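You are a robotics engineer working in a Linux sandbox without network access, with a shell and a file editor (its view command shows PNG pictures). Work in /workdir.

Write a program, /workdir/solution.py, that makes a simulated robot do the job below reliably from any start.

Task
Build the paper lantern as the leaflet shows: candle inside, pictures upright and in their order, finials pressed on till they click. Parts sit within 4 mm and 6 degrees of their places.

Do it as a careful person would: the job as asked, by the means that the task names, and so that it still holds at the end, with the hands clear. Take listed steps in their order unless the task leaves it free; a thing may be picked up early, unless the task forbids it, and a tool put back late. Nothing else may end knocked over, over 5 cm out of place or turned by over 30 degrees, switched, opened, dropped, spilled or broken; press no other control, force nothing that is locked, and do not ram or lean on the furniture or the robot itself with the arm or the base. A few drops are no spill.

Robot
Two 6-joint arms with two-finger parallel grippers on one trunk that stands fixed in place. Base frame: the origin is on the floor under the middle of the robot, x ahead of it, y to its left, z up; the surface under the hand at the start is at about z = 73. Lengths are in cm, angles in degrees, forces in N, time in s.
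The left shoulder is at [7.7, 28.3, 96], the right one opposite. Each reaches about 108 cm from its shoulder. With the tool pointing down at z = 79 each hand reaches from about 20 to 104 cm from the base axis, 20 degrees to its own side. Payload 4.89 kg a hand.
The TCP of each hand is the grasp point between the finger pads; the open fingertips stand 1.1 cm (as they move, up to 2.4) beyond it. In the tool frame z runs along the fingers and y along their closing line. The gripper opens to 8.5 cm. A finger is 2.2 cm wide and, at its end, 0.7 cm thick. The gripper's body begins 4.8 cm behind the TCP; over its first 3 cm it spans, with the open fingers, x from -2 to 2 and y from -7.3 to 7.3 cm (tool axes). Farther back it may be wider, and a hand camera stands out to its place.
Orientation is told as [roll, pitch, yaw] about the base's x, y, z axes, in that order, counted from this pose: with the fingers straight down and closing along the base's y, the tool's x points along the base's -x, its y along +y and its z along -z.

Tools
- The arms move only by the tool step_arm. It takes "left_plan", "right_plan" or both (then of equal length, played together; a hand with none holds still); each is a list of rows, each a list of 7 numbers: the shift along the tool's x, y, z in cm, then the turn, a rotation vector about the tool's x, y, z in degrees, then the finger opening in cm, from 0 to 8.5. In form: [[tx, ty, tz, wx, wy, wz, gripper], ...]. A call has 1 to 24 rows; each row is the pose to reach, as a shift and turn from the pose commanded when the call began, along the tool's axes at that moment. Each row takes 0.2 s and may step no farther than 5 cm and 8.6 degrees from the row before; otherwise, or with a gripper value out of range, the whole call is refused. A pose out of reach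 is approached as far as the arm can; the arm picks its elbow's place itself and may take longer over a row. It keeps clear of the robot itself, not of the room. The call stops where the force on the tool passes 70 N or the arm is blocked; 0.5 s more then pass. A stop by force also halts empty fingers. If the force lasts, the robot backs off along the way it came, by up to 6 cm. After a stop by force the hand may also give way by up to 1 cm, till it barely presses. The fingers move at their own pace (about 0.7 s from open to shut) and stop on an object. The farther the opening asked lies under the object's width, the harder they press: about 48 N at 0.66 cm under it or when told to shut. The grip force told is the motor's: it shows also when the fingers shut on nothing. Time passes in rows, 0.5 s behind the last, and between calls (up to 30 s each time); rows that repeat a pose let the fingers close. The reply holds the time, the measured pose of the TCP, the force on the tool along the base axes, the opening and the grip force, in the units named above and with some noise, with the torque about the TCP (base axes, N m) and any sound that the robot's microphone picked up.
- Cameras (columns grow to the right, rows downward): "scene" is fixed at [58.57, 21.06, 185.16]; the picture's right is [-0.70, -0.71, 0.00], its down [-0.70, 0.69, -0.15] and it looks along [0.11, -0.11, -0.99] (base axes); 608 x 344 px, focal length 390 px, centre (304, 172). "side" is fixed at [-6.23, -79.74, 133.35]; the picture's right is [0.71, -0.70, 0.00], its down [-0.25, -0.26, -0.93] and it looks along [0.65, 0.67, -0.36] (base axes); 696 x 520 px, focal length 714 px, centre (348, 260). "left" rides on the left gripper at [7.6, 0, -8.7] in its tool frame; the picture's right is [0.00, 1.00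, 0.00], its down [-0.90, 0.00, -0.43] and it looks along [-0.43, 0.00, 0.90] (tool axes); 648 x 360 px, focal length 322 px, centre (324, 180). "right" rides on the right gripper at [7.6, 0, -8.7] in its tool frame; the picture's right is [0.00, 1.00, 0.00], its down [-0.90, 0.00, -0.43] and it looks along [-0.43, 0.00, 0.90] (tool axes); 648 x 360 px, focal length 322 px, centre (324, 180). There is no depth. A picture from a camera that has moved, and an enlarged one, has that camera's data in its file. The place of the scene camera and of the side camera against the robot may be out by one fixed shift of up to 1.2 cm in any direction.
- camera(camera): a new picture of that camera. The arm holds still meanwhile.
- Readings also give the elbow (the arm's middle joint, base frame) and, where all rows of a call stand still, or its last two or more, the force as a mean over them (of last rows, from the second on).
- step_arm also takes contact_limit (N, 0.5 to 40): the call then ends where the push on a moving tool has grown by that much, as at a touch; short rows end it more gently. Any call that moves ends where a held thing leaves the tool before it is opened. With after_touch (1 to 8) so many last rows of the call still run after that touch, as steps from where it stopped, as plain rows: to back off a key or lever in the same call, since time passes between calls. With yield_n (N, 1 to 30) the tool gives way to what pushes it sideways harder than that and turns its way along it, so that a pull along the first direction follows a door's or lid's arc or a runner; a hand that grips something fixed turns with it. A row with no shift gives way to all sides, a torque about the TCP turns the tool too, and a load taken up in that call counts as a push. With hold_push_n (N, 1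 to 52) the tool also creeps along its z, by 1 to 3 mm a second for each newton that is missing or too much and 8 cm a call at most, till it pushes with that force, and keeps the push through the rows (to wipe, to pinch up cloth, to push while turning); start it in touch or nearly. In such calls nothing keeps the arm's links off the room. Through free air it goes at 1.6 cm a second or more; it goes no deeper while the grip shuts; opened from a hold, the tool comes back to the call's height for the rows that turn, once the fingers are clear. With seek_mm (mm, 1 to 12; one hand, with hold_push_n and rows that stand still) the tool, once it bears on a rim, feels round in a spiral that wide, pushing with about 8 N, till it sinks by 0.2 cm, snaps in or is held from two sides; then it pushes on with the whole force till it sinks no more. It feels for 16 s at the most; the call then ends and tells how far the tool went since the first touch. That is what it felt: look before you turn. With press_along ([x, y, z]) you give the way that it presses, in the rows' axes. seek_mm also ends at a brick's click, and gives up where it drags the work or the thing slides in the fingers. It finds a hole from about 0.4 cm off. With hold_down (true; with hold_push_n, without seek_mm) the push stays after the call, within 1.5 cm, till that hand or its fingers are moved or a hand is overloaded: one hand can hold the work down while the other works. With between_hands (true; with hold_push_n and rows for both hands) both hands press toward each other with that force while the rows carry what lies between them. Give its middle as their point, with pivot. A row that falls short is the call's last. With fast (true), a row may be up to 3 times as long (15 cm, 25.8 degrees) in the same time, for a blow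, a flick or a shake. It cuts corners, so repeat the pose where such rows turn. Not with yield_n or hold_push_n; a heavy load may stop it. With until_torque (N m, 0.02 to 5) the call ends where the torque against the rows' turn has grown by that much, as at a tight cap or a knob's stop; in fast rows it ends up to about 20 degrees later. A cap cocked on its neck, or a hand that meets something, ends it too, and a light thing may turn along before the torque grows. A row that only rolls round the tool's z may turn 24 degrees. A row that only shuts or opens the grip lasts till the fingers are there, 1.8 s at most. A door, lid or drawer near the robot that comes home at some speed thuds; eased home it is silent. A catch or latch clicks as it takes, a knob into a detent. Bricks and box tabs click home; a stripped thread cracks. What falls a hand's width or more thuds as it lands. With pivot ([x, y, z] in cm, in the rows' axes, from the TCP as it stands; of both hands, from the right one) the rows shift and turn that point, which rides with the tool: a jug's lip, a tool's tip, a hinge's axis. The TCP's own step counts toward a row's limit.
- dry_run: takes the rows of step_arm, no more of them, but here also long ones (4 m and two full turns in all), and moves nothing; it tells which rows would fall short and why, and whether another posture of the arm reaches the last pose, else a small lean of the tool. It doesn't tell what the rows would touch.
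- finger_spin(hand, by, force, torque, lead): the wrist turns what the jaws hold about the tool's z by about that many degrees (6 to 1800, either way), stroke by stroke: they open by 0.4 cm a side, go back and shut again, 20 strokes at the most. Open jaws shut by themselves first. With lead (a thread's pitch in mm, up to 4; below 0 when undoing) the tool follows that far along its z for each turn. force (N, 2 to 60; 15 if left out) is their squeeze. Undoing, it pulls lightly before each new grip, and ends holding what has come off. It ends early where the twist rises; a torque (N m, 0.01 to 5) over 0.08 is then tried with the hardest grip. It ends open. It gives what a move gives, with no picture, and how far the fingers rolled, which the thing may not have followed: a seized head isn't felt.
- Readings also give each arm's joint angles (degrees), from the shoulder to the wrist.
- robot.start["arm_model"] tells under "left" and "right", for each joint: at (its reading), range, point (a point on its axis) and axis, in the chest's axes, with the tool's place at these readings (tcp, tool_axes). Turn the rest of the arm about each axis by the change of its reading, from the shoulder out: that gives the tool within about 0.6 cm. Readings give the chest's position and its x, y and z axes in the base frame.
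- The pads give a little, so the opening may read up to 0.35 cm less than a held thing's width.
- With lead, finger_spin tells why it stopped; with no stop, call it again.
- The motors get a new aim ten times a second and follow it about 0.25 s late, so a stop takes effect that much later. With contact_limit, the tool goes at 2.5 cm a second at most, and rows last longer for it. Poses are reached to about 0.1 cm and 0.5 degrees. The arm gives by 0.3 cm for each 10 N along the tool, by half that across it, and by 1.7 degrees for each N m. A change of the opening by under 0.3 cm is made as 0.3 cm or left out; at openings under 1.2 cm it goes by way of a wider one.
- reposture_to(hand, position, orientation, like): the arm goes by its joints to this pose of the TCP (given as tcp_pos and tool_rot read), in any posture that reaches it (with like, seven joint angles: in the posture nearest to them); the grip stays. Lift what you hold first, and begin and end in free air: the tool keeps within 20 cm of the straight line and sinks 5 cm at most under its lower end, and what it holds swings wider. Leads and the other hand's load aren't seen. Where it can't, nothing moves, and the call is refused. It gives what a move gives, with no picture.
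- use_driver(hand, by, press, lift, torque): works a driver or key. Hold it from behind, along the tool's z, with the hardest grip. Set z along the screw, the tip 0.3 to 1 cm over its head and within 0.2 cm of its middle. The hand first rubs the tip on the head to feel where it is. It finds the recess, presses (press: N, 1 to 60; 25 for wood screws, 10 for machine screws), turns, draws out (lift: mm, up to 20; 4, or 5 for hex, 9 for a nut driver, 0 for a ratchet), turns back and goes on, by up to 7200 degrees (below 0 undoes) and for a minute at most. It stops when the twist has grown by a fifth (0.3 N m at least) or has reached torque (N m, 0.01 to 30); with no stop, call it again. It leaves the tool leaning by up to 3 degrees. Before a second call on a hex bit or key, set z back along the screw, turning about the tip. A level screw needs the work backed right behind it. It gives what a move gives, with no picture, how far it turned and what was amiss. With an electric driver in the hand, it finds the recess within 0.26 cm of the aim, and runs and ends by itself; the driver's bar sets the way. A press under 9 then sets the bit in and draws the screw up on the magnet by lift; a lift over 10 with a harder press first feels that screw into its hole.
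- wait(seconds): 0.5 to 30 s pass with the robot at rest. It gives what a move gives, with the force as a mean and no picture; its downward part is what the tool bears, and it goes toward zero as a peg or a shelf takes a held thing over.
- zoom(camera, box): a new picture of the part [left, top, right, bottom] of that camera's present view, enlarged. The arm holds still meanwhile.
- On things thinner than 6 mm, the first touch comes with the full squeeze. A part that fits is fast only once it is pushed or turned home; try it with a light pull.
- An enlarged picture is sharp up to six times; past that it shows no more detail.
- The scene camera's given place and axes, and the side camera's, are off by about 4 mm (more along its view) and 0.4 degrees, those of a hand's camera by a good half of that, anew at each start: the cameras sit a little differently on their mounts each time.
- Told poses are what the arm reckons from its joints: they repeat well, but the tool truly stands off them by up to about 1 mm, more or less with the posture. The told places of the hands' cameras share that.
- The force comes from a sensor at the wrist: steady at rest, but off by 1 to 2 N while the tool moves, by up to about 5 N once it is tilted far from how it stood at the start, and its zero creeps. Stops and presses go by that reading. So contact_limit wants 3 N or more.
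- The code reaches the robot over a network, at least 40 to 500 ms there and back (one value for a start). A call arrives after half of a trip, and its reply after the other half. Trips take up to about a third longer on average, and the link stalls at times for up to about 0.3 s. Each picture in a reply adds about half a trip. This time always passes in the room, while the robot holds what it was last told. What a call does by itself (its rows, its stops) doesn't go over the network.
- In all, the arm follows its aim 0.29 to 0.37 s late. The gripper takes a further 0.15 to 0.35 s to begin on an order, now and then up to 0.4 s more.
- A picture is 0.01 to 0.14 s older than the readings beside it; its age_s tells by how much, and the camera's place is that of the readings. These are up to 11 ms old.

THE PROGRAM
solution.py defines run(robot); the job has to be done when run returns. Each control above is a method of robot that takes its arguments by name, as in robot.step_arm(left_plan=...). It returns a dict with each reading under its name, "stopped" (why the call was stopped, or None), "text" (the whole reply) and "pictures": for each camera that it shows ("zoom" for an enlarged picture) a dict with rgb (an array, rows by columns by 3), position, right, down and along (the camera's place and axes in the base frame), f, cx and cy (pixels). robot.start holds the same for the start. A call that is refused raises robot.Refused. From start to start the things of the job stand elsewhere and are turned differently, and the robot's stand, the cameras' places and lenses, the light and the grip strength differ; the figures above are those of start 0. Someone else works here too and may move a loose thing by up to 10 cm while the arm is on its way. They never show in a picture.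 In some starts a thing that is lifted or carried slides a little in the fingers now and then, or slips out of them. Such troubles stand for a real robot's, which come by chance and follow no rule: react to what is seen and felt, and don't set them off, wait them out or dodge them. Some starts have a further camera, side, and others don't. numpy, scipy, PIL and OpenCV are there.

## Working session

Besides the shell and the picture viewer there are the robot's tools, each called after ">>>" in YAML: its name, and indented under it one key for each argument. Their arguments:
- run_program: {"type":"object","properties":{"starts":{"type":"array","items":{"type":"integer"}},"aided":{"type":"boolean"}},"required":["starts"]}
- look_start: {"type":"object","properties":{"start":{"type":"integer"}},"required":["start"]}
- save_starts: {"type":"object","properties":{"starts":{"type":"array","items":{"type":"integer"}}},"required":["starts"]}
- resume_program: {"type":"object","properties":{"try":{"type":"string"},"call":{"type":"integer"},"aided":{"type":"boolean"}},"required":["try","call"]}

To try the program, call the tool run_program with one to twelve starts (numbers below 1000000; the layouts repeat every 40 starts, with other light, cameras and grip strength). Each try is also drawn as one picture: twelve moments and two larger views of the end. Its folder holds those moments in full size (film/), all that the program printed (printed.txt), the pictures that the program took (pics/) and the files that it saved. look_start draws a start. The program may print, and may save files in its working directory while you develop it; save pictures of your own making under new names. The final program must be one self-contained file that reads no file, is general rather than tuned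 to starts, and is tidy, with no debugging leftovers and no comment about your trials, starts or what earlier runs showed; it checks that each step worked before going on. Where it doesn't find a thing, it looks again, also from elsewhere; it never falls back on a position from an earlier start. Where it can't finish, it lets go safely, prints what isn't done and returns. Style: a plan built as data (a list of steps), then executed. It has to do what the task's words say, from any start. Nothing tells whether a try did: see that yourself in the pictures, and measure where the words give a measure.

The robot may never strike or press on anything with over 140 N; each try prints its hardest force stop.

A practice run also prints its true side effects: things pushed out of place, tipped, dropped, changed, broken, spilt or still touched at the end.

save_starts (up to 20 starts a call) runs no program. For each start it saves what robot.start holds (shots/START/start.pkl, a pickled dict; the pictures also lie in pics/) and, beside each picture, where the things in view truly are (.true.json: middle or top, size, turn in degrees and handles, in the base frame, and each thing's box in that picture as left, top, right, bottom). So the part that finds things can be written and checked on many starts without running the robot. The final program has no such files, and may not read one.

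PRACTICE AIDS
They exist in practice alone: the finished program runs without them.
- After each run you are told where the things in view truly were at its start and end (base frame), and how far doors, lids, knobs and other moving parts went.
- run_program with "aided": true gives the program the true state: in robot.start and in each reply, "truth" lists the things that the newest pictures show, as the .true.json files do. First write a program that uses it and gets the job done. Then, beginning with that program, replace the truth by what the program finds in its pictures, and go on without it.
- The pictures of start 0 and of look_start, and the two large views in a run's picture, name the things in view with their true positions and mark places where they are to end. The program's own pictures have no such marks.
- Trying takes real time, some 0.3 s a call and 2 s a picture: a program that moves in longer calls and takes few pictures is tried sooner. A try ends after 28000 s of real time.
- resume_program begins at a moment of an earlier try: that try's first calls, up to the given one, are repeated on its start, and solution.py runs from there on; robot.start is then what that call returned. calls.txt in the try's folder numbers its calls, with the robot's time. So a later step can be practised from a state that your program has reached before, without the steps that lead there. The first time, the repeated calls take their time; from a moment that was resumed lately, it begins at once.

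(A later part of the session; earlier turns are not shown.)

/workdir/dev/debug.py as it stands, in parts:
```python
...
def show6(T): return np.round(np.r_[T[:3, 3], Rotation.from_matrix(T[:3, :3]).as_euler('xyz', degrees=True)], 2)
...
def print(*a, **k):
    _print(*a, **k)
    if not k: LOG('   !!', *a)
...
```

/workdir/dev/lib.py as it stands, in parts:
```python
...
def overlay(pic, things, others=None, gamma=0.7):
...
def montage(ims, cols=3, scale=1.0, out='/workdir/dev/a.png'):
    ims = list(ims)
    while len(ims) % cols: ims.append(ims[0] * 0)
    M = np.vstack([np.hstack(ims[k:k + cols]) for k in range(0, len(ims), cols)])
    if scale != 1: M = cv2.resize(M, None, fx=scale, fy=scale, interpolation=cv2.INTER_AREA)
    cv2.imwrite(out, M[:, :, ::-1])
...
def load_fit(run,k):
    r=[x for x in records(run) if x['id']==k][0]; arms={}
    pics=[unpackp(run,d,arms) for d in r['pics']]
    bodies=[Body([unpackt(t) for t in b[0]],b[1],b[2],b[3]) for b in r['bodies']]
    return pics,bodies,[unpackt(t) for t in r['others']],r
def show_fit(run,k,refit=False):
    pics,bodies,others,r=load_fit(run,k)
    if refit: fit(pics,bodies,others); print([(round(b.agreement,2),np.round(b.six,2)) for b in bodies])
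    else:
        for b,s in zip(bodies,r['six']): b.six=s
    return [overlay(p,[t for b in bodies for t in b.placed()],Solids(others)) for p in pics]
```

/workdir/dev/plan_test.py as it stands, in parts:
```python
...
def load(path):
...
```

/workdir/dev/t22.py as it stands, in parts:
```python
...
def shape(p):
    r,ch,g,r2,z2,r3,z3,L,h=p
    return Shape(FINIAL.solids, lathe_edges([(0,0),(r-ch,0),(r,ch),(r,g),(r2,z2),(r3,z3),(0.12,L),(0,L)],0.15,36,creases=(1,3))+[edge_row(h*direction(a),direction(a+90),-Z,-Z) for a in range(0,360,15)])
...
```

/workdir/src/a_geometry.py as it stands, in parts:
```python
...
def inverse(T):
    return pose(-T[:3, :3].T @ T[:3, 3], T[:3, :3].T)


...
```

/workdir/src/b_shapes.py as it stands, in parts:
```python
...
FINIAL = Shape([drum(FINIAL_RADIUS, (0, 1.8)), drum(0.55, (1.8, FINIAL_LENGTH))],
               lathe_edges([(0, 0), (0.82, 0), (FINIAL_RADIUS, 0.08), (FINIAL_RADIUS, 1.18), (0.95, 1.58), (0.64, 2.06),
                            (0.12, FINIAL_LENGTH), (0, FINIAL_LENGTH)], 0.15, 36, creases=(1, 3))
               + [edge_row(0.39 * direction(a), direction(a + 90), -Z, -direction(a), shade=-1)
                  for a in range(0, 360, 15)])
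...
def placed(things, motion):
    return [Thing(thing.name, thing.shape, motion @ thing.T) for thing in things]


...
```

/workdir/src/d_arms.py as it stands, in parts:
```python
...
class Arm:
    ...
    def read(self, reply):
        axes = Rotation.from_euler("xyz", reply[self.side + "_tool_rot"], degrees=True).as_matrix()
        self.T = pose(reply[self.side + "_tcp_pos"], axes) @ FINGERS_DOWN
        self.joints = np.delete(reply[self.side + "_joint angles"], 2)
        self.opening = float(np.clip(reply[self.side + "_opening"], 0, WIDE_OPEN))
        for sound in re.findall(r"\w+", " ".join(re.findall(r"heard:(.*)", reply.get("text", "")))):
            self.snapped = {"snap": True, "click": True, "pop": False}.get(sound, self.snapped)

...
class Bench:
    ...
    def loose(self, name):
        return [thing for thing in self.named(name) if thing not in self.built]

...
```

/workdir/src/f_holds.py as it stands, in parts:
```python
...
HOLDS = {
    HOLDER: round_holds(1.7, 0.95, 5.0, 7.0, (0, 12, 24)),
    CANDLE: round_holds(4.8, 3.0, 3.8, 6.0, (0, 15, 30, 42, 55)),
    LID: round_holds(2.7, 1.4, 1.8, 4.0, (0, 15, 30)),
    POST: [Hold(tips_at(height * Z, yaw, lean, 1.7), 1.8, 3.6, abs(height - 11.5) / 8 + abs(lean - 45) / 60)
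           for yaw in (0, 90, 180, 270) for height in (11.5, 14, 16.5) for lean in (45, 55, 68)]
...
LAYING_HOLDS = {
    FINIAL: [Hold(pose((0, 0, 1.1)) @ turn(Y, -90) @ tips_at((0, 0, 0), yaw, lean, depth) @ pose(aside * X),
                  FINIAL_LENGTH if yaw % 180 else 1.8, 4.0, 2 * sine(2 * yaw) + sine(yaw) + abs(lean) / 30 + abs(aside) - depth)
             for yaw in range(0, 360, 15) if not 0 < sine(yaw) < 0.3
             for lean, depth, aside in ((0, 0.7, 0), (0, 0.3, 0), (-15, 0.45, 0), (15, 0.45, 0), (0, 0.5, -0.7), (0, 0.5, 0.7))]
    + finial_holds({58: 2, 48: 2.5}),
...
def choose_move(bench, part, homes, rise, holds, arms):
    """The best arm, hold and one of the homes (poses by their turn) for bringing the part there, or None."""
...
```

View /workdir/dev/a.png

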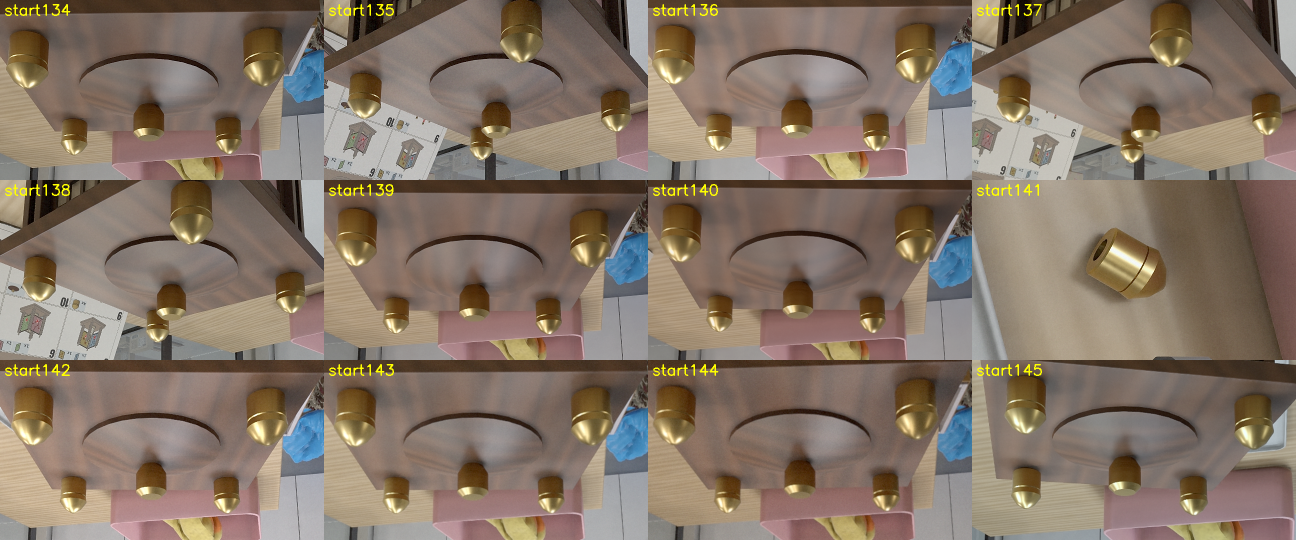

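```bash
cd /workdir && cat src/f_holds.py && cat dev/plan_test.py && cat dev/lib.py
```

```text
# ---------------------------------------------------------------- choosing a grip

PAD_HALF, STAND_OFF = 1.1, 6.5


class Hold:
    """A way to grip a part: the tool's pose in the part's frame, set by where the fingertips end."""

    def __init__(self, tips, width, opening, cost=0.0):
        self.T, self.width, self.opening, self.cost = tips @ pose(-fingertip(width) * Z), width, opening, cost

    def backed_off(self, T, distance=STAND_OFF):
        """Where the open hand stands before it takes this hold at T, or after it lets go."""
        upward = abs(T[2, 2]) > 0.8 and self.width < 1
        return raised(T, distance) if upward else T @ pose(-distance * Z)


def tips_at(point, yaw, lean, beyond):
    return hand_pose(point, yaw, lean) @ pose(beyond * Z)


def sine(degrees):
    return abs(math.sin(math.radians(degrees)))


def round_holds(height, lowest, width, opening, leans):
    """Holds from all round at this height, with the fingers no lower than lowest."""
    return [Hold(tips_at(height * Z, yaw, lean, (height - lowest - PAD_HALF * sine(lean)) / sine(90 - lean)),
                 width, opening, abs(lean - 12) / 60) for yaw in range(0, 360, 20) for lean in leans]


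def pane_holds(height, kinds):
    """Holds on the faces from the top edge; a kind is a depth, an opening and a cost."""
    return [Hold(tips_at((x, 0, height - 0.3), yaw, lean, depth), 0.5, opening, cost + abs(lean) / 50 + abs(x) / 6)
            for x in (0, -1.2, 1.2, -2.4, 2.4) for yaw in (0, 180) for lean in (0, -12, 12, -24, 24, -34, 34)
            for depth, opening, cost in kinds]


def finial_holds(costs):
    """Slanting holds that stay clear of the table under a lying finial, and of the frame under a standing one."""
    return [Hold(hand_pose(direction(yaw) * sign * (FINIAL_RADIUS - 0.15 - PAD_HALF * sine(90 - lean))
                           + (0.25 + PAD_HALF * sine(lean)) * Z, yaw, sign * lean),
                 1.8, opening, cost + 0.3 * (sign > 0) + (4 - opening) / 2)
            for yaw in (0, 180) for sign in (-1, 1) for opening in (4.0, 2.9) for lean, cost in costs.items()]


HOLDS = {
    HOLDER: round_holds(1.7, 0.95, 5.0, 7.0, (0, 12, 24)),
    CANDLE: round_holds(4.8, 3.0, 3.8, 6.0, (0, 15, 30, 42, 55)),
    LID: round_holds(2.7, 1.4, 1.8, 4.0, (0, 15, 30)),
    POST: [Hold(tips_at(height * Z, yaw, lean, 1.7), 1.8, 3.6, abs(height - 11.5) / 8 + abs(lean - 45) / 60)
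           for yaw in (0, 90, 180, 270) for height in (11.5, 14, 16.5) for lean in (45, 55, 68)]
    + [Hold(tips_at(height * Z, yaw, lean, (0.75 - PAD_HALF * sine(90 - lean)) / sine(lean)), 1.8, 4.2, 3 + abs(height - 11) / 4)
       for yaw in (0, 90, 180, 270) for height in (11, 14) for lean in (55, 70, -55, -70)],
    PANEL: pane_holds(PANEL_HEIGHT, [(2.5, 2.2, 0), (1.5, 2.2, 1.5)]),
    STRIP: pane_holds(STRIP_HEIGHT, [(2.4, 2.2, 0), (2.2, 1.4, 0.3), (1.25, 2.2, 2.5)]),
    FRAME: [Hold(turn(Z, side) @ tips_at((0, 5.42, 0.5), yaw, lean, (depth - PAD_HALF * sine(lean)) / sine(90 - lean)),
                 4.15, 6.0, abs(lean) / 20 + 3 * (1.2 - depth))
            for side in (0, 90, 180, 270) for yaw in (0, 180) for lean in (0, -12, 12) for depth in (1.2, 0.4)],
    FINIAL: finial_holds({86: 0, 79: 0.3, 72: 0.9, 66: 1.8}),
}
LAYING_HOLDS = {
    FINIAL: [Hold(pose((0, 0, 1.1)) @ turn(Y, -90) @ tips_at((0, 0, 0), yaw, lean, depth) @ pose(aside * X),
                  FINIAL_LENGTH if yaw % 180 else 1.8, 4.0, 2 * sine(2 * yaw) + sine(yaw) + abs(lean) / 30 + abs(aside) - depth)
             for yaw in range(0, 360, 15) if not 0 < sine(yaw) < 0.3
             for lean, depth, aside in ((0, 0.7, 0), (0, 0.3, 0), (-15, 0.45, 0), (15, 0.45, 0), (0, 0.5, -0.7), (0, 0.5, 0.7))]
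    + finial_holds({58: 2, 48: 2.5}),
    STRIP: [Hold(pose(STRIP.middle) @ turn(X, face) @ hand_pose((x, 0, PAD_HALF * sine(lean) - 0.17), yaw, lean),
                 STRIP_HEIGHT, 4.6, abs(x) / 3 + abs(lean) / 60)
            for face in (90, -90) for yaw in (0, 180) for lean in (0, 35, -35, 48, -48) for x in (0, -2.5, 2.5)],
}


def lift_for(bench, part, *without):
    """How far the part has to rise till it is free of what it stands in."""
    solids = Solids(bench.besides([part, *without]))
    balls = moved_balls(part.T, part.shape.balls)
    return SAG.get(part.shape, 0) + next((height for height in range(4, 24) if solids.gap(balls + [0, 0, height, 0]) > 1), 4)


def visit_cost(room, hold, T, lift):
    """What it costs to stand at T with this hold, rise by lift and come or go open; None if there is no room."""
    joints = joints_for(room.side, T)
    if joints is None or any(room.around(joints, opening) < 0 for opening in np.linspace(hold.opening, hold.width, 3)):
        return None
    way = [(hold.backed_off(T, distance), hold.opening) for distance in (STAND_OFF, 4, 2, 1)]
    way += [(raised(T, height), hold.width) for height in np.linspace(lift, 1, math.ceil(lift / 2.5))]
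    gaps = []
    for at, opening in way:
        gaps.append(room.at(at, opening))
        if gaps[-1] < 0:
            return None
    return (1.5 * max(1 - min(gaps), 0) + strain(joints) + strain(joints_for(room.side, raised(T, lift)))
            + abs(joints[5]) / 400)


Move = collections.namedtuple("Move", "cost arm hold turn")


def choose_move(bench, part, homes, rise, holds, arms):
    """The best arm, hold and one of the homes (poses by their turn) for bringing the part there, or None."""
    picks, moves, lift = [], [], lift_for(bench, part)
    for arm in arms:
        room = bench.room(arm, [part], alone=True)
        for hold in holds:
            cost = visit_cost(room, hold, part.T @ hold.T, lift)
            if cost is not None:
                picks.append((cost + hold.cost + 0.8 * (arm is not arms[0]), arm, hold, room))
    for cost, arm, hold, room in sorted(picks, key=lambda pick: pick[0]):
        if moves and cost > min(move.cost for move in moves) - 0.3:
            break
        start = joints_for(arm.side, part.T @ hold.T)
        for key, home in homes.items():
            more = visit_cost(room, hold, home @ hold.T, rise)
            if more is not None:
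                effort = np.abs(joints_for(arm.side, home @ hold.T) - start).sum() / 600
                moves.append(Move(cost + more + effort, arm, hold, key))
    return min(moves, key=lambda move: move.cost, default=None)
"""kinematic dry run of the planner on saved worlds: plan_test.py [-v] state files"""
__name__='offline'
exec(open('/workdir/dev/lib.py').read())
class FakeRobot:
    class Refused(Exception): pass
    def __init__(s):
        s.T={k:PARKED[k].copy() for k in PARKED}; s.g={k:8.5 for k in PARKED}; s.calls=0; s.rows=0; s.q={}; s.start=s.reply(); s.width=0
    def reply(s):
        r={'stopped':None,'text':'heard: snap'}
        for k in s.T:
            q=joints_for(k,s.T[k])
            if q is None: print('   !! out of range',k,show6(s.T[k])); q=s.q[k]
            s.q[k]=q
            r.update({k+'_tcp_pos':s.T[k][:3,3],k+'_tool_rot':Rotation.from_matrix((s.T[k]@FINGERS_DOWN)[:3,:3]).as_euler('xyz',degrees=True),k+'_joint angles':np.insert(q,2,0),k+'_opening':s.g[k],k+'_wrist_force':[0,0,0]})
        return r
    def step_arm(s,**kw):
        k='left' if 'left_plan' in kw else 'right'; rows=kw[k+'_plan']; s.calls+=1; s.rows+=len(rows)+2.5
        P=[np.eye(4)]+[nudge(r[:6]) for r in rows]
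        for a,b in zip(P,P[1:]): assert apart(a,b)[0]<5 and apart(a,b)[1]<8.6,apart(a,b)
        s.T[k]=s.T[k]@P[-1]; s.g[k]=rows[-1][6] or s.width; return s.reply()
def fit(pictures,bodies,others):
    for b in bodies: b.agreement=1
Bench.picture=lambda *a,**k:None
_g=grip
def grip(bench,arm,part,hold):
    bench.robot.width=hold.width; _g(bench,arm,part,hold)
_j=join
def join(bench,part,seat,m):
    if V: print('   move',part.name,(round(m.cost,2),m.arm.side,show6(m.hold.T@FINGERS_DOWN),m.turn))
    COSTS.append(f'{m.arm.side[0]}{m.cost:.1f}'); _j(bench,part,seat,m)
_l=lay_elsewhere
def lay_elsewhere(*a): t=time.time(); _l(*a); COSTS.append(f'LAY({time.time()-t:.0f}s)')
_d=Room.detour
def detour(*a): t=time.time(); r=_d(*a); COSTS.append(f'DETOUR({r and len(r)},{time.time()-t:.0f}s)'); return r
Room.detour=detour
V='-v' in sys.argv; COSTS=[]
import warnings; warnings.filterwarnings('ignore')
def load(path):
    d=pickle.load(open(path,'rb')); r=FakeRobot(); b=Bench(r)
    b.things=[unpackt(t) for t in d['things']]; b.bounds=[unpackt(t) for t in d['bounds']]; b.built=[b.things[i] for i in d['built']]
    for t in b.things: t.T=rigid(t.T)
    vars(b).update(d['rest'])
    if not b.back:
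        b.back=b.named('stand')[0].T[0,3]+5; b.front=59.2 if b.back<100 else 64.2
        b.things=[t for t in b.things if not (t.name=='finial' and abs(t.T[1,3]-24.43)<0.1)]
        for t in b.named('bin'): t.shape.solids[0,2]+=0.65; t.shape.solids[0,5]+=0.65
    return b,d['step']
def go(b,first):
    COSTS.clear()
    for name,step,args in PLAN[first:]:
        t=time.time()
        try: step(b,*args)
        except Trouble as e: COSTS.append(f'TROUBLE {name}: {e}'); break
        if V: print(name,f'{time.time()-t:.1f}s',b.robot.calls,show6(b.built[-1].T))
    return b
for path in [a for a in sys.argv[1:] if a.endswith('pkl')]:
    t=time.time(); b=go(*load(path)); print(path.split('/')[-2],show6(b.built[0].T)[[0,1,5]],' '.join(COSTS),f'{b.robot.rows*0.2:.0f}s cpu {time.time()-t:.0f}s',flush=True)
import glob, pickle, sys, time
for f in sorted(glob.glob('/workdir/src/[a-z]_*.py')):
    exec(compile(open(f).read(), f, 'exec'), globals())
class FakeArm:
    def __init__(s, side): s.side = side; s.mount = np.eye(4)
def load_old(path, arms=None):
    arms = arms or {s: FakeArm(s) for s in ('left', 'right')}
    out = []
    for c in pickle.load(open(path, 'rb')):
        b = moved_balls(pose(c['tp'], c['tR']), hand_balls(min(8.5, c['opening'])))
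        out.append(Picture(arms[c['side']], c, c['tp'], b))
    return out, arms
def overlay(pic, things, others=None, gamma=0.7):
    im = np.ascontiguousarray((255 * (pic.rgb / 255) ** gamma).astype(np.uint8))
    t = Trace(pic, things, others or Solids([]), 0.2)
    if t.count:
        off, clear = t.peaks(0.05)
        for uv, o, c in zip(pic.pixels(t.points), off, clear):
            good = c > 0.25 and abs(o) < max(0.06, 0.9 * t.grain)
            cv2.circle(im, (int((uv[0] - .5) * 16), int((uv[1] - .5) * 16)), 20, (0, 255, 0) if good else (255, 0, 0), -1, cv2.LINE_AA, 4)
    return im
def montage(ims, cols=3, scale=1.0, out='/workdir/dev/a.png'):
    ims = list(ims)
    while len(ims) % cols: ims.append(ims[0] * 0)
    M = np.vstack([np.hstack(ims[k:k + cols]) for k in range(0, len(ims), cols)])
    if scale != 1: M = cv2.resize(M, None, fx=scale, fy=scale, interpolation=cv2.INTER_AREA)
    cv2.imwrite(out, M[:, :, ::-1])
def show6(T): return np.round(np.r_[T[:3, 3], Rotation.from_matrix(T[:3, :3]).as_euler('xyz', degrees=True)], 2)
np.set_printoptions(suppress=True, linewidth=200)
def rect(p,T,a,b,k,st=None):
    U,V=np.meshgrid(np.arange(a[0],a[1],1/k),np.arange(b[1],b[0],-1/k))
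    im=np.ascontiguousarray((255*(p.colours(apply(T,np.dstack([U,V,0*U])))/255.)**0.7).astype(np.uint8))
    st=st or (0.5 if k>60 else 1 if k>25 else 5)
    for x in np.arange(math.ceil(a[0]/st)*st,a[1],st): cv2.line(im,(int((x-a[0])*k),0),(int((x-a[0])*k),im.shape[0]),(255,0,0)); cv2.putText(im,f"{x:g}",(int((x-a[0])*k)+2,12),0,.4,(255,0,0))
    for y in np.arange(math.ceil(b[0]/st)*st,b[1],st): cv2.line(im,(0,int((b[1]-y)*k)),(im.shape[1],int((b[1]-y)*k)),(255,0,0)); cv2.putText(im,f"{y:g}",(2,int((b[1]-y)*k)-2),0,.4,(255,0,0))
    return im
def start_pics(n):
    s=pickle.load(open(f'/workdir/shots/{n}/start.pkl','rb')); out=[]
    for side in ('left','right'):
        T=pose(s[side+'_tcp_pos'],Rotation.from_euler('xyz',s[side+'_tool_rot'],degrees=True).as_matrix())@FINGERS_DOWN
        out.append(Picture(FakeArm(side),s['pictures'][side],T[:3,3],moved_balls(T,hand_balls(8.5))))
    return out
def unpackt(t): return Thing(t[0], globals()[t[1]] if isinstance(t[1], str) else Shape(t[1]), t[2].copy())
def records(run):
    out=[]
    with open(f'/workdir/runs/{run}/fits.pkl','rb') as f:
        try:
            while True: out.append(pickle.load(f))
        except Exception: pass
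    return out
def picfiles(run):
    return sorted(f for f in glob.glob(f'/workdir/runs/{run}/pics/*') if not f.endswith('json') and '/000_' not in f)
def unpackp(run,d,arms):
    p=Picture.__new__(Picture); a=arms.setdefault(d['side'],FakeArm(d['side'])); a.mount=d['mount']
    p.arm,p.balls,p.shift,p.focal,p.centre,p.hand,p.number=a,d['balls'].astype(float),np.zeros(3),d['focal'],d['centre'],d['hand'],d['number']
    p.rgb=cv2.imread(picfiles(run)[d['number']-1])[:,:,::-1].astype(np.float32); return p
def load_fit(run,k):
    r=[x for x in records(run) if x['id']==k][0]; arms={}
    pics=[unpackp(run,d,arms) for d in r['pics']]
    bodies=[Body([unpackt(t) for t in b[0]],b[1],b[2],b[3]) for b in r['bodies']]
    return pics,bodies,[unpackt(t) for t in r['others']],r
def show_fit(run,k,refit=False):
    pics,bodies,others,r=load_fit(run,k)
    if refit: fit(pics,bodies,others); print([(round(b.agreement,2),np.round(b.six,2)) for b in bodies])
    else:
        for b,s in zip(bodies,r['six']): b.six=s
    return [overlay(p,[t for b in bodies for t in b.placed()],Solids(others)) for p in pics]
```

```bash
cd /workdir && cat src/d_arms.py
```

```text
# ---------------------------------------------------------------- moving an arm

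class Trouble(Exception):
    """Something has not worked."""


class Lost(Trouble):
    """A part is not where it should be: it has been moved, or has left the fingers."""


class Doubt(Trouble):
    """A step could not be confirmed, but the next ones may follow it."""


WIDE_OPEN, ROW_SHIFT, ROW_TURN, CALL_ROWS = 8.5, 4.5, 8.0, 21


class Arm:
    """One arm: what it last told, the pose it was last sent to, what it holds, and its simple moves."""

    def __init__(self, robot, side):
        self.robot, self.side, self.mount, self.jaws = robot, side, np.eye(4), WIDE_OPEN
        self.held = self.hold = self.grip = self.source = None
        self.width, self.snapped = 0.0, False
        self.read(robot.start)
        self.aim = self.T

    def read(self, reply):
        axes = Rotation.from_euler("xyz", reply[self.side + "_tool_rot"], degrees=True).as_matrix()
        self.T = pose(reply[self.side + "_tcp_pos"], axes) @ FINGERS_DOWN
        self.joints = np.delete(reply[self.side + "_joint angles"], 2)
        self.opening = float(np.clip(reply[self.side + "_opening"], 0, WIDE_OPEN))
        for sound in re.findall(r"\w+", " ".join(re.findall(r"heard:(.*)", reply.get("text", "")))):
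            self.snapped = {"snap": True, "click": True, "pop": False}.get(sound, self.snapped)

    def take(self, part, hold):
        """Books the part as held; the pads have centred it between them."""
        self.held, self.hold, self.grip, self.width = part, hold, inverse(self.T) @ part.T, self.opening
        self.grip[1, 3] -= apply(self.grip, hold.T[:3, 3])[1]
        self.source, self.snapped = part.T, False

    def carry_along(self):
        if self.held:
            self.held.T = self.T @ self.grip
            if self.opening < 0.5 * self.width:
                part, self.held = self.held, None
                raise Lost(f"the {part.name} has left the fingers")

    def balls(self, T=None):
        """The arm and its hand as balls, as they stand or with the tool at T."""
        joints = self.joints if T is None else joints_for(self.side, T)
        hand = moved_balls(self.T if T is None else T, hand_balls(round(self.opening, 1)))
        return hand if joints is None else np.vstack([hand, forward(self.side, joints)[1]])

    def play(self, poses, jaws=None, **options):
        """Goes through the poses; gives why the arm stopped before the last of them, or None."""
        self.jaws = self.jaws if jaws is None else jaws
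        for k in range(0, len(poses), CALL_ROWS):
            path = [self.aim] + poses[k:k + CALL_ROWS]
            rows = [[*map(float, difference(self.aim, T)), float(self.jaws)] for T in path[1:]]
            reply = self.robot.step_arm(**{self.side + "_plan": rows}, **options)
            self.read(reply)
            if reply["stopped"]:
                path = sorted((T for A, B in zip(path, path[1:]) for T in between(A, B, 0.04)),
                              key=lambda T: -np.linalg.norm(T[:3, 3] - self.T[:3, 3]))
            shift, angle = apart(path[-1], self.T)
            pushed = "hold_push_n" in options
            self.aim = self.T if pushed or shift > 0.5 or angle > 2 else rigid(path[-1])
            self.carry_along()
            if reply["stopped"] or (shift > 1.5 and not pushed):
                return reply["stopped"] or "fell short"
        return None

    def line(self, T, jaws=None, step=ROW_SHIFT, settle=1, **options):
        return self.play(between(self.aim, T, step) + [T] * settle, jaws, **options)

    def rise(self, height, **options):
        return self.line(raised(self.aim, height), **options)

    def set_jaws(self, jaws):
        self.play([self.aim] * 2, jaws)

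    def follow(self, route, jaws=None):
        """Moves by straight lines in the joints through each posture of the route."""
        poses = [self.aim]
        for a, b in zip(route, route[1:]):
            fine = [forward(self.side, q)[0] for q in np.linspace(a, b, 2 + int(2 * np.abs(b - a).max()))]
            for before, T in zip(fine, fine[1:]):
                shift, angle = apart(poses[-1], T)
                if shift > ROW_SHIFT or angle > ROW_TURN:
                    poses.append(before)
            poses.append(fine[-1])
        stopped = self.play(poses[1:] + poses[-1:], jaws)
        self.aim = self.aim @ nudge(0.2 * difference(self.aim, self.T))
        return stopped


def between(A, B, step=ROW_SHIFT):
    """Poses on the straight way from A to B, without A."""
    six = difference(A, B)
    count = max(1, math.ceil(max(np.linalg.norm(six[:3]) / step, np.linalg.norm(six[3:]) / min(ROW_TURN, 6 * step))))
    return [A @ nudge(six * k / count) for k in range(1, count + 1)]


# ---------------------------------------------------------------- the room to move in

TRAVEL_MARGIN, ARM_MARGIN = 1.6, 3.5
JOINT_LEVERS = np.array([1.6, 1.6, 1.2, 0.8, 0.7, 0.3])
SAG = {POST: 3.5}
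PARKED = {"left": hand_pose((50, 48, 113), 0), "right": hand_pose((50, -48, 113), 0)}


@functools.lru_cache(64)
def padded_hand(opening):
    """The hand's balls, grown by the room that each needs: least at the fingertips."""
    balls = hand_balls(opening).copy()
    balls[:, 3] += np.clip(0.06 * (fingertip(opening) - balls[:, 2]), 0.03, 0.7)
    return balls


class Room:
    """Tells how much room an arm has among some things, and beside the other arm."""

    def __init__(self, side, things, other_arm, load=None):
        self.side, self.solids, self.other_arm, self.load = side, Solids(things), other_arm, load

    def around(self, joints, opening):
        T, links = forward(self.side, joints)
        balls = [moved_balls(T, padded_hand(round(opening, 1))), links + [0, 0, 0, 1.5]]
        balls = np.vstack(balls if self.load is None else balls + [moved_balls(T, self.load)])
        return min(self.solids.gap(balls), ball_gap(balls, self.other_arm) - ARM_MARGIN + TRAVEL_MARGIN)

    def at(self, T, opening):
        joints = joints_for(self.side, T)
        return -9.0 if joints is None else self.around(joints, opening)

    def passable(self, a, b, opening):
        """Whether the straight way in the joints keeps its margin, or as much of it as its ends have."""
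        length = np.abs(b - a) @ JOINT_LEVERS
        first, last = (self.around(q, opening) - 0.15 for q in (a, b))
        done = 0.5
        while done < length:
            gap = self.around(a + (b - a) * done / length, opening)
            if gap < min(TRAVEL_MARGIN, first + 0.1 * done, last + 0.1 * (length - done)):
                return False
            done += max(1.0, gap)
        return True

    def stopovers(self, joints, opening):
        """The posture itself, and clear ones above, behind and beside it."""
        T = forward(self.side, joints)[0]
        back = unit((apply(MIRROR[self.side], SHOULDER) - T[:3, 3]) * (X + Y))
        shifts = [up * Z + flat for up in (5, 10, 16, 24, 0)
                  for flat in (0 * back, 10 * back, 24 * back, 14 * cross(Z, back), -14 * cross(Z, back))]
        found = [joints_for(self.side, pose(shift) @ T) for shift in shifts if shift.any()]
        return [joints] + [q for q in found if q is not None and self.around(q, opening) > TRAVEL_MARGIN]

    def route(self, start, goal, opening):
        """The shortest clear way by up to two stopovers, as a list of postures, or None."""
        if self.passable(start, goal, opening):
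            return [start, goal]
        firsts = [q for q in self.stopovers(start, opening) if self.passable(start, q, opening)]
        lasts = [q for q in self.stopovers(goal, opening) if self.passable(q, goal, opening)]
        routes = [[start, a, b, goal] for a in firsts for b in lasts]
        routes.sort(key=lambda route: np.linalg.norm(np.diff(route, axis=0) * [3, 3, 2, 1, 1, 0.5], axis=1).sum())
        for route in routes[:200]:
            if self.passable(route[1], route[2], opening):
                return [q for k, q in enumerate(route) if k == 0 or q is not route[k - 1]]
        return None

    def detour(self, start, goal, opening):
        """A clear way found by growing ways from both ends at random till they meet, or None."""
        random, trees = np.random.default_rng(0), ([[start]], [[goal]])
        for k in range(1500):
            mine, theirs = trees[k % 2], trees[1 - k % 2]
            way = mine[random.integers(len(mine))]
            q = way[-1] + random.uniform() * (random.normal(size=6) * [9, 12, 16, 20, 14, 25] + 0.3 * (theirs[0][0] - way[-1]))
            q = np.clip(q, JOINT_RANGE[:, 0] + 3, JOINT_RANGE[:, 1] - 3)
            if self.around(q, opening) > 0.6 * TRAVEL_MARGIN and self.passable(way[-1], q, opening):
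                mine.append(way + [q])
                other = min(theirs, key=lambda other: np.abs(other[-1] - q) @ JOINT_LEVERS)
                if self.passable(q, other[-1], opening):
                    return self.shortened((mine[-1] + other[::-1])[::-1 if k % 2 else 1], opening)
        return None

    def shortened(self, route, opening):
        for k in range(len(route) - 1, 1, -1):
            if self.passable(route[0], route[k], opening):
                return route[:1] + self.shortened(route[k:], opening)
        return route[:1] + self.shortened(route[1:], opening) if len(route) > 2 else route


def fixed(name, *solids):
    return Thing(name, Shape(solids), np.eye(4))


class Bench:
    """Both arms and all that is known to stand on the table."""

    def __init__(self, robot):
        self.robot = robot
        self.left, self.right = self.arms = Arm(robot, "left"), Arm(robot, "right")
        self.bounds = [fixed("unseen things", block((56, 200), (-150, 150), (0, 96)), block((95, 200), (-150, 150), (0, 101)))]
        self.things, self.built = [], []
        self.front = self.back = None

    def named(self, name):
        return [thing for thing in self.things if thing.name == name]

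    def besides(self, things):
        return [thing for thing in self.things if thing not in things]

    def other(self, arm):
        return self.right if arm is self.left else self.left

    def loose(self, name):
        return [thing for thing in self.named(name) if thing not in self.built]

    def room(self, arm, without=(), alone=False):
        """The room for this arm with its load; when alone, without it and with the other arm parked."""
        other, load = self.other(arm), None
        if arm.held and not alone:
            balls = arm.held.shape.balls
            load = moved_balls(arm.grip, np.vstack([balls, balls - [0, 0, SAG.get(arm.held.shape, 0), 0]]))
        return Room(arm.side, self.bounds + self.besides([arm.held, *without]),
                    other.balls(PARKED[other.side] if alone else None), load)

    def travel(self, arm, T, jaws=None):
        """Takes the hand to T by a clear way."""
        goal, other = joints_for(arm.side, T), self.other(arm)
        if goal is None:
            raise Trouble(f"the {arm.side} hand does not reach its goal")
        for _ in range(3):
            if apart(arm.T, T)[0] < 0.4 and apart(arm.T, T)[1] < 1.5:
                return
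            room, opening = self.room(arm), max(arm.opening, jaws or 0)
            in_the_way = ball_gap(arm.balls(T), other.balls()) < ARM_MARGIN
            route = None if in_the_way else room.route(arm.joints, goal, opening)
            if route is None and not other.held and T is not PARKED[arm.side] and apart(other.T, PARKED[other.side])[0] > 2:
                self.park(other)
                continue
            route = route or room.detour(arm.joints, goal, opening)
            if route is None:
                break
            arm.follow(route, jaws)
        if apart(arm.T, T)[0] > 1.0:
            raise Trouble(f"the {arm.side} hand has no clear way")

    def park(self, arm):
        self.travel(arm, PARKED[arm.side])

    def picture(self, arm, points=None, margin=0.0):
        """A picture from this hand; given points, enlarged to them and a margin around them."""
        balls = np.vstack([each.balls() for each in self.arms])
        if points is None:
            return Picture(arm, self.robot.camera(camera=arm.side)["pictures"][arm.side], arm.T[:3, 3], balls)
        seen = apply(inverse(arm.T @ CAMERA @ arm.mount), np.reshape(points, (-1, 3)))
        depth = np.maximum(seen[:, 2:], 2.0)
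        uv, pad = VIEW_SIZE / 2 + VIEW_FOCAL * seen[:, :2] / depth, VIEW_FOCAL * margin / depth
        low, high = np.clip((uv - pad).min(0), 0, VIEW_SIZE), np.clip((uv + pad).max(0), 0, VIEW_SIZE)
        half = VIEW_SIZE / 2 * np.clip(((high - low) / VIEW_SIZE).max(), 1 / 6, 1)
        middle = np.clip((low + high) / 2, half, VIEW_SIZE - half)
        reply = self.robot.zoom(camera=arm.side, box=[*map(float, middle - half), *map(float, middle + half)])
        return Picture(arm, reply["pictures"]["zoom"], arm.T[:3, 3], balls)

    def sees(self, arm, points):
        """Whether the points are in this hand's picture where it stands, and not behind the robot."""
        camera = arm.T @ CAMERA
        seen = apply(inverse(camera), points)
        inside = np.all(VIEW_FOCAL * np.abs(seen[:, :2]) < (VIEW_SIZE / 2 - 8) * seen[:, 2:])
        return inside and balls_hide(np.vstack([each.balls() for each in self.arms]), points, camera[:3, 3]).mean() < 0.3

    def viewpoints(self, arm, points, elevations, distances, merit, keep_off=None):
        """Clear poses of the hand from which its camera sees the points, the best by merit(sight) first."""
        points = np.reshape(points, (-1, 3))
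        middle, room, solids, found = points.mean(0), self.room(arm), Solids(self.things), []
        other_arm = self.other(arm).balls()
        if keep_off is not None:
            room.other_arm = np.vstack([room.other_arm, keep_off])
        for heading, elevation, distance, camera_up in itertools.product(range(0, 360, 15), elevations, distances, (0, 1)):
            T = view_pose(middle, heading, elevation, distance, camera_up)
            joints = joints_for(arm.side, T)
            if joints is not None and room.around(joints, WIDE_OPEN) > TRAVEL_MARGIN + 1:
                eye = (T @ CAMERA)[:3, 3]
                fronts = points + 1.5 * unit(eye - points)
                hidden = np.mean(solids.hide(fronts, eye) | balls_hide(other_arm, fronts, eye))
                effort = np.abs(joints - arm.joints).sum() / 1500 + distance / 100 + strain(joints) / 5
                found.append((merit(unit(middle - eye)) - 2 * hidden - effort, T))
        return [T for _, T in sorted(found, key=lambda pair: -pair[0])]

    def look_at(self, arm, points, elevations=(50, 65, 80), distances=(28, 36, 46), merit=lambda sight: 0, keep_off=None):
        """Takes the hand to where its camera sees the points well; tells whether it got there."""
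        for T in self.viewpoints(arm, points, elevations, distances, merit, keep_off)[:6]:
            route = self.room(arm).route(arm.joints, joints_for(arm.side, T), WIDE_OPEN)
            if route is not None and arm.follow(route, WIDE_OPEN) is None:
                return True
        return False


def view_pose(point, heading, elevation, distance, camera_up):
    """The hand's pose that shows the point a little above the middle of the picture, clear of the fingers."""
    aim = math.degrees(math.asin(CAMERA_SINE)) - 10
    H = hand_pose((0, 0, 0), heading + 180, elevation - 90 - aim) if camera_up else \
        hand_pose((0, 0, 0), heading, 90 - elevation - aim)
    sight = direction(heading) * math.cos(math.radians(elevation)) - Z * math.sin(math.radians(elevation))
    return pose(point - distance * sight - (H @ CAMERA)[:3, 3]) @ H


def strain(joints):
    """Zero for an easy posture; it grows towards one as a joint comes near its end."""
    spare = np.minimum(joints - JOINT_RANGE[:, 0], JOINT_RANGE[:, 1] - joints)
    return float(np.sum(np.maximum(1 - spare / 18, 0) ** 2))
```

```bash
cd /workdir && cat > dev/t1.py <<'E'
import sys
sys.argv=['x']
exec(open('/workdir/dev/plan_test.py').read())
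b,k=load('runs/024_start141/state19.pkl')
for t in b.things:
    if t not in b.built: print(t.name,show6(t.T),np.round(np.ptp(t.shape.corners,axis=0),1))
for t in b.bounds: print(t.name,np.round(t.shape.solids,1))
for part in b.loose('finial'):
    holds=HOLDS[FINIAL]+LAYING_HOLDS[FINIAL]
    m=choose_move(b,part,{0:part.T},4,holds,b.arms); print(show6(part.T),m and m.cost)
    m=choose_move(b,part,{0:part.T},4,HOLDS[FINIAL],b.arms); print(show6(part.T),m and m.cost)
E
python dev/t1.py; ls runs/024_start141/pics | tail -8; cat src/e_survey.py | sed -n 215,352p
```

```text
stand [92.07 40.51 73.    0.    0.   -0.24] [32.4 27.4  2.3]
rack [ 64.72 -17.47  72.89   0.     0.     3.38] [33.1 27.2  3.4]
bin [0. 0. 0. 0. 0. 0.] [39.  40.5 12. ]
lid [77.33 35.49 73.42  0.    0.    0.  ] [8.2 8.2 3.6]
finial [ 65.28  50.15  74.29 -95.65  90.     0.  ] [1.8 1.8 2.4]
finial [ 72.87  57.97  73.9  -42.9   90.     0.  ] [1.8 1.8 2.4]
table [[129.1   0.   36.5  70.9 150.   36.5   0. ]
 [149.    0.   50.5  51.  150.   50.5   0. ]]
[ 65.28  50.15  74.29 -95.65  90.     0.  ] 0.7814407524077673
[ 65.28  50.15  74.29 -95.65  90.     0.  ] None
[ 72.87  57.97  73.9  -42.9   90.     0.  ] 1.4246679385576153
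[ 72.87  57.97  73.9  -42.9   90.     0.  ] None
533_zoom.json
533_zoom.png
540_zoom.json
540_zoom.png
542_zoom.json
542_zoom.png
543_zoom.json
543_zoom.png
    for part in list(wanted):
        guesses = [Thing(part.name, part.shape, T) for T in likely_poses(
            pictures[-4:], part.shape, bench.things + clutter, RESTS[part.shape],
            (area[0], area[2], TABLE), (area[1], area[3], TABLE + 23))]
        bodies = [Body([guess], pose(guess.middle()), (1, 1, 1, 6, 6, 6), (0.4, 0.4, 0.4, 3, 3, 3)) for guess in guesses]
        for body in bodies:
            fit(pictures[-4:], [body], bench.things)
        body, close_ups = max(bodies, key=lambda body: (body.agreement - 0.5) * body.in_view), []
        body.accept()
        guess = body.things[0]

        def novelty(sight):
            return -4 * max([sight @ unit(guess.middle() - picture.eye()) for picture in close_ups], default=0)

        while body.agreement > 0.7 and len(close_ups) < 2 and bench.look_at(arm, guess.corners(), merit=novelty):
            close_ups.append(bench.picture(arm, guess.corners(), 2.0))
            fit(close_ups + pictures[-4:], [body], bench.things)
        if len(close_ups) == 2 and body.agreement > 0.8 and Solids(bench.things).gap(np.array([[*guess.middle(), 0]])) > 0:
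            part.T = rigid(body.placed()[0].T)
            if part.shape in (FRAME, STRIP) and part.T[2, 2] < 0:
                part.T = part.T @ pose(2 * part.shape.middle) @ turn(X, 180)
            bench.things.append(part)
            wanted.remove(part)


SEARCH_VIEWS = ((0, 0, 0, 75, 44), (-12, 0, 0, 72, 38), (0, 12, -30, 70, 40), (0, -14, 30, 70, 40), (6, 0, 0, 52, 40),
                (-10, -20, 0, 70, 40), (-10, 20, 0, 70, 40), (0, -32, 0, 70, 46), (0, 30, 0, 70, 46))


def find_loose(bench, wanted, centre, reach):
    """Finds loose parts within reach (along x and y) of the centre, looking from other places while some are missing."""
    wanted, pictures = list(wanted), []
    for count, (ahead, aside, heading, elevation, distance) in enumerate(SEARCH_VIEWS):
        middle = np.array([max(centre[0] + ahead, bench.front + 4), centre[1] + aside, TABLE])
        for arm in nearer_first(bench, middle[1]):
            poses = [view_pose(middle, heading, elevation - tip, distance + more, 0) for tip in (0, 12) for more in (0, 8)]
            poses = [T for T in poses if bench.room(arm, alone=True).at(T, WIDE_OPEN) > TRAVEL_MARGIN]
            if poses:
                bench.park(bench.other(arm))
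                bench.travel(arm, poses[0], WIDE_OPEN)
                pictures.append(bench.picture(arm))
                more = 3 * count
                area = (max(centre[0] - reach[0] - more, bench.front - 1), min(centre[0] + reach[0] + more, bench.back + 4),
                        centre[1] - reach[1] - 2 * more, centre[1] + reach[1] + 2 * more)
                pick_out(bench, arm, pictures, wanted, area, bench.things, rest_count=None if count or len(wanted) == 1 else 1)
                if count and count % 2 == 0:
                    pick_out_tumbled(bench, arm, pictures, wanted, area)
                break
        if not wanted:
            return
    raise Trouble("not found: " + ", ".join(part.name for part in wanted))


ROOF_EDGES = Shape([drum(3.55, (0.9, 1))] + [block((x - 0.3, x + 0.3), (y - 0.3, y + 0.3), (1, 2)) for x, y in CORNERS]
                   + [block(*bounds, (0.9, 1)) for far in ((-15, -7.45), (7.45, 15))
                      for bounds in ((far, (-15, 15)), ((-15, 15), far))])


def find_on_roof(bench, part):
    """Looks for a part on top of the lantern; tells whether it lies there."""
    wanted = [part]
    for frame, arm in itertools.product([thing for thing in bench.built if thing.shape is FRAME], bench.arms):
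        if wanted and bench.look_at(arm, frame.corners(), (60, 75), (32, 38)):
            x, y, z = frame.middle()
            known = [Thing("edges", ROOF_EDGES, frame.T)] + [thing for thing in bench.things if thing.middle()[2] > z + 1]
            pick_out(bench, arm, [bench.picture(arm)], wanted, (x - 10.5, x + 10.5, y - 10.5, y + 10.5), known, ROOF)
    return not wanted


def nearer_first(bench, y):
    return sorted(bench.arms, key=lambda arm: -MIRROR[arm.side][1, 1] * y)


def find_again(bench, part, last_rest):
    """Finds a part that has been moved or dropped; till then the hands keep above where it may be."""
    x, y, z = part.middle()
    tall = min(part.shape.corners[:, 2].max(), 9)
    part.T = last_rest
    bench.bounds.append(fixed("unknown place", block((x - 14, x + 14), (y - 14, y + 14), (0, TABLE + tall))))
    try:
        arm = next((arm for arm in nearer_first(bench, part.T[1, 3]) if bench.look_at(arm, part.corners())), None)
        if arm is None or not look_again(bench, arm, part, 1.5, 0.72, either_way=True):
            bench.things.remove(part)
            if z < TABLE + ROOF or not find_on_roof(bench, part):
                find_loose(bench, [part], (x, y), (13, 13))
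    finally:
        bench.bounds.pop()


def take_stock(bench):
    """Makes sure of the places of the small parts that lie about."""
    for part in bench.besides(bench.built):
        arm = nearer_first(bench, part.T[1, 3])[0]
        if part.shape in (HOLDER, CANDLE, LID, FINIAL) and not (
                bench.sees(arm, part.corners()) and look_again(bench, arm, part, enough=0.72)):
            find_again(bench, part, part.T)


def find_lantern(bench, arm):
    """Finds what is built so far after it has been moved; tells whether it did."""
    plinth, pictures = bench.built[0], []
    x, y, _ = plinth.T[:3, 3]
    for elevations in ((55, 65), (40, 48), (72, 80)):
        if bench.look_at(arm, plinth.corners(), elevations, (46, 54)):
            pictures.append(bench.picture(arm))
            around = bench.besides(bench.built)
            model = placed(lantern_body(bench, 0).things, pose((-x, -y, 0)))
            for place, _ in likely_places(pictures, model, around, (x - 12, x + 12, y - 12, y + 12), np.arange(-45, 45, 3), 0.3, 2):
                motion = place @ pose((-x, -y, 0))
                body = Body(placed(model, place), motion @ plinth.T, FLAT_SPREAD, FLAT_SEARCH)
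                fit([bench.picture(arm, np.vstack([thing.corners() for thing in body.things]), 1.5)], [body], around)
                if body.agreement > 0.6:
                    for thing in bench.built:
                        thing.T = rigid(body.motion() @ motion @ thing.T)
                    return True
    return False


def survey(bench):
    """Finds all parts and what stands round them."""
    pictures = []
    plinth = find_large(bench, pictures, "plinth", (60, 105, -35, 45))
    tune_cameras(bench, plinth)
    y = plinth.T[1, 3]
    stand = find_large(bench, pictures, "stand", (75, 112, y + 10, y + 60))
    rack = find_large(bench, pictures, "rack", (56, 90, y - 55, y - 8))
    x, y, _ = rack.middle()
    find_large(bench, pictures, "frame", (x - 12, x + 24, y - 22, y + 16))
    find_bin(bench, pictures)
    bench.front = table_edge(pictures, plinth.T[1, 3], min(stand.corners()[:, 0].min(), rack.corners()[:, 0].min()))
    bench.back = stand.T[0, 3] + 5
    leaflet = block((bench.back + 1, 200), (-150, 150), (0, 101))
    bench.bounds = [fixed("table", block((bench.front - 1, 200), (-150, 150), (0, TABLE + 9)), leaflet)]
    small = [("lid", LID), ("holder", HOLDER), ("candle", CANDLE)] + 4 * [("finial", FINIAL)]
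    find_loose(bench, [Thing(name, shape, None) for name, shape in small],
               ((bench.front + bench.back) / 2 - 0.5, stand.T[1, 3] - 4), ((bench.back - bench.front) / 2 - 1, 28))
    bench.bounds = [fixed("table", block((bench.front - 1, 200), (-150, 150), (0, TABLE)), leaflet)]
    name_panels(bench)
```

View /workdir/runs/024_start141/film.png

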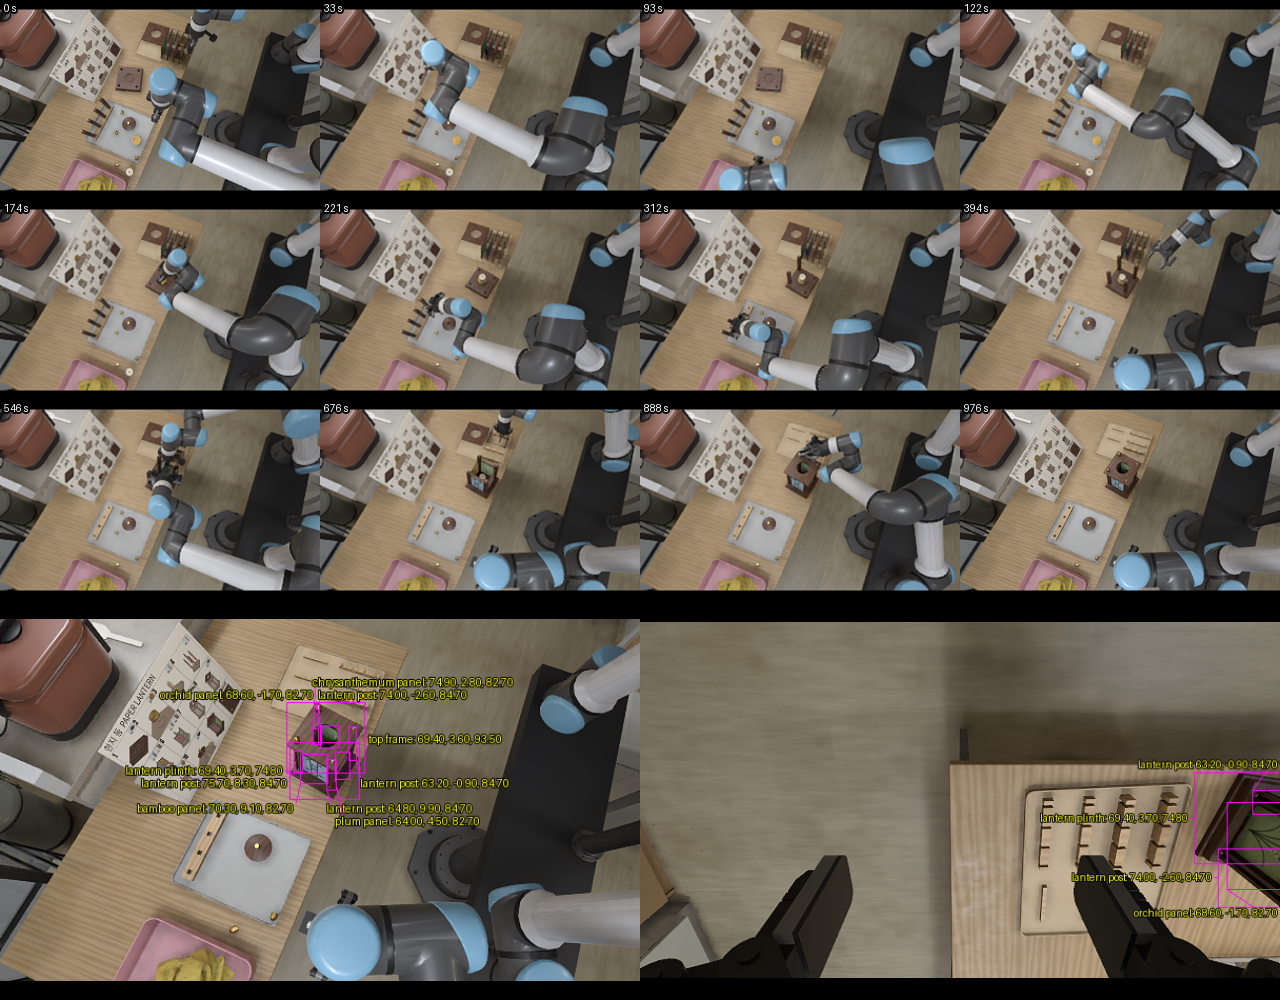

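```bash
cd /workdir && cat > dev/t2.py <<'E'
import sys
exec(open('/workdir/dev/lib.py').read())
run='024_start141'
ims=show_fit(run,155)+show_fit(run,157)
p,b,o,r=load_fit(run,155)
ims.append(overlay(p[0],[t for t in o if t.name=='stand']))
ims.append(np.ascontiguousarray((255*(p[0].rgb/255)**0.7).astype(np.uint8)))
montage(ims,2,1)
b[0].six=r['six'][0]; print(show6(b[0].placed()[0].T))
st=[t for t in o if t.name=='stand'][0]; print(np.round(st.shape.solids,2)); print(show6(inverse(st.T)@b[0].placed()[0].T))
E
python dev/t2.py; grep -n "STAND\b" src/b_shapes.py; sed -n '/^STAND/,/^[A-Z]*_*[A-Z]* = /p' src/b_shapes.py | head -30
```

```text
[ 65.06  50.19  74.29 -96.4   90.     0.  ]
[[-12.52   0.     0.2   15.92  13.38   0.2    0.  ]
 [-12.52 -13.38   0.5   15.92   0.3    0.5    0.  ]
 [-12.52  13.38   0.5   15.92   0.3    0.5    0.  ]
 [-28.45   0.     0.5    0.3   13.38   0.5    0.  ]
 [  3.4    0.     0.5    0.3   13.38   0.5    0.  ]
 [  0.     0.     1.35   1.7   11.     0.95   0.  ]]
[-27.05   9.56   1.29 -96.64  90.     0.  ]
161:STAND = tray_shape((-28.45, 3.4), (-13.38, 13.38), [block((-1.7, 1.7), (-11, 11), (TRAY_FLOOR, 2.3))])
STAND = tray_shape((-28.45, 3.4), (-13.38, 13.38), [block((-1.7, 1.7), (-11, 11), (TRAY_FLOOR, 2.3))])
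RACK = tray_shape((-2.7, 29.8), (-19.6, 7.0),<sys>:0: UserWarning: Gimbal lock detected. Setting third angle to zero since it is not possible to uniquely determine all angles.
```

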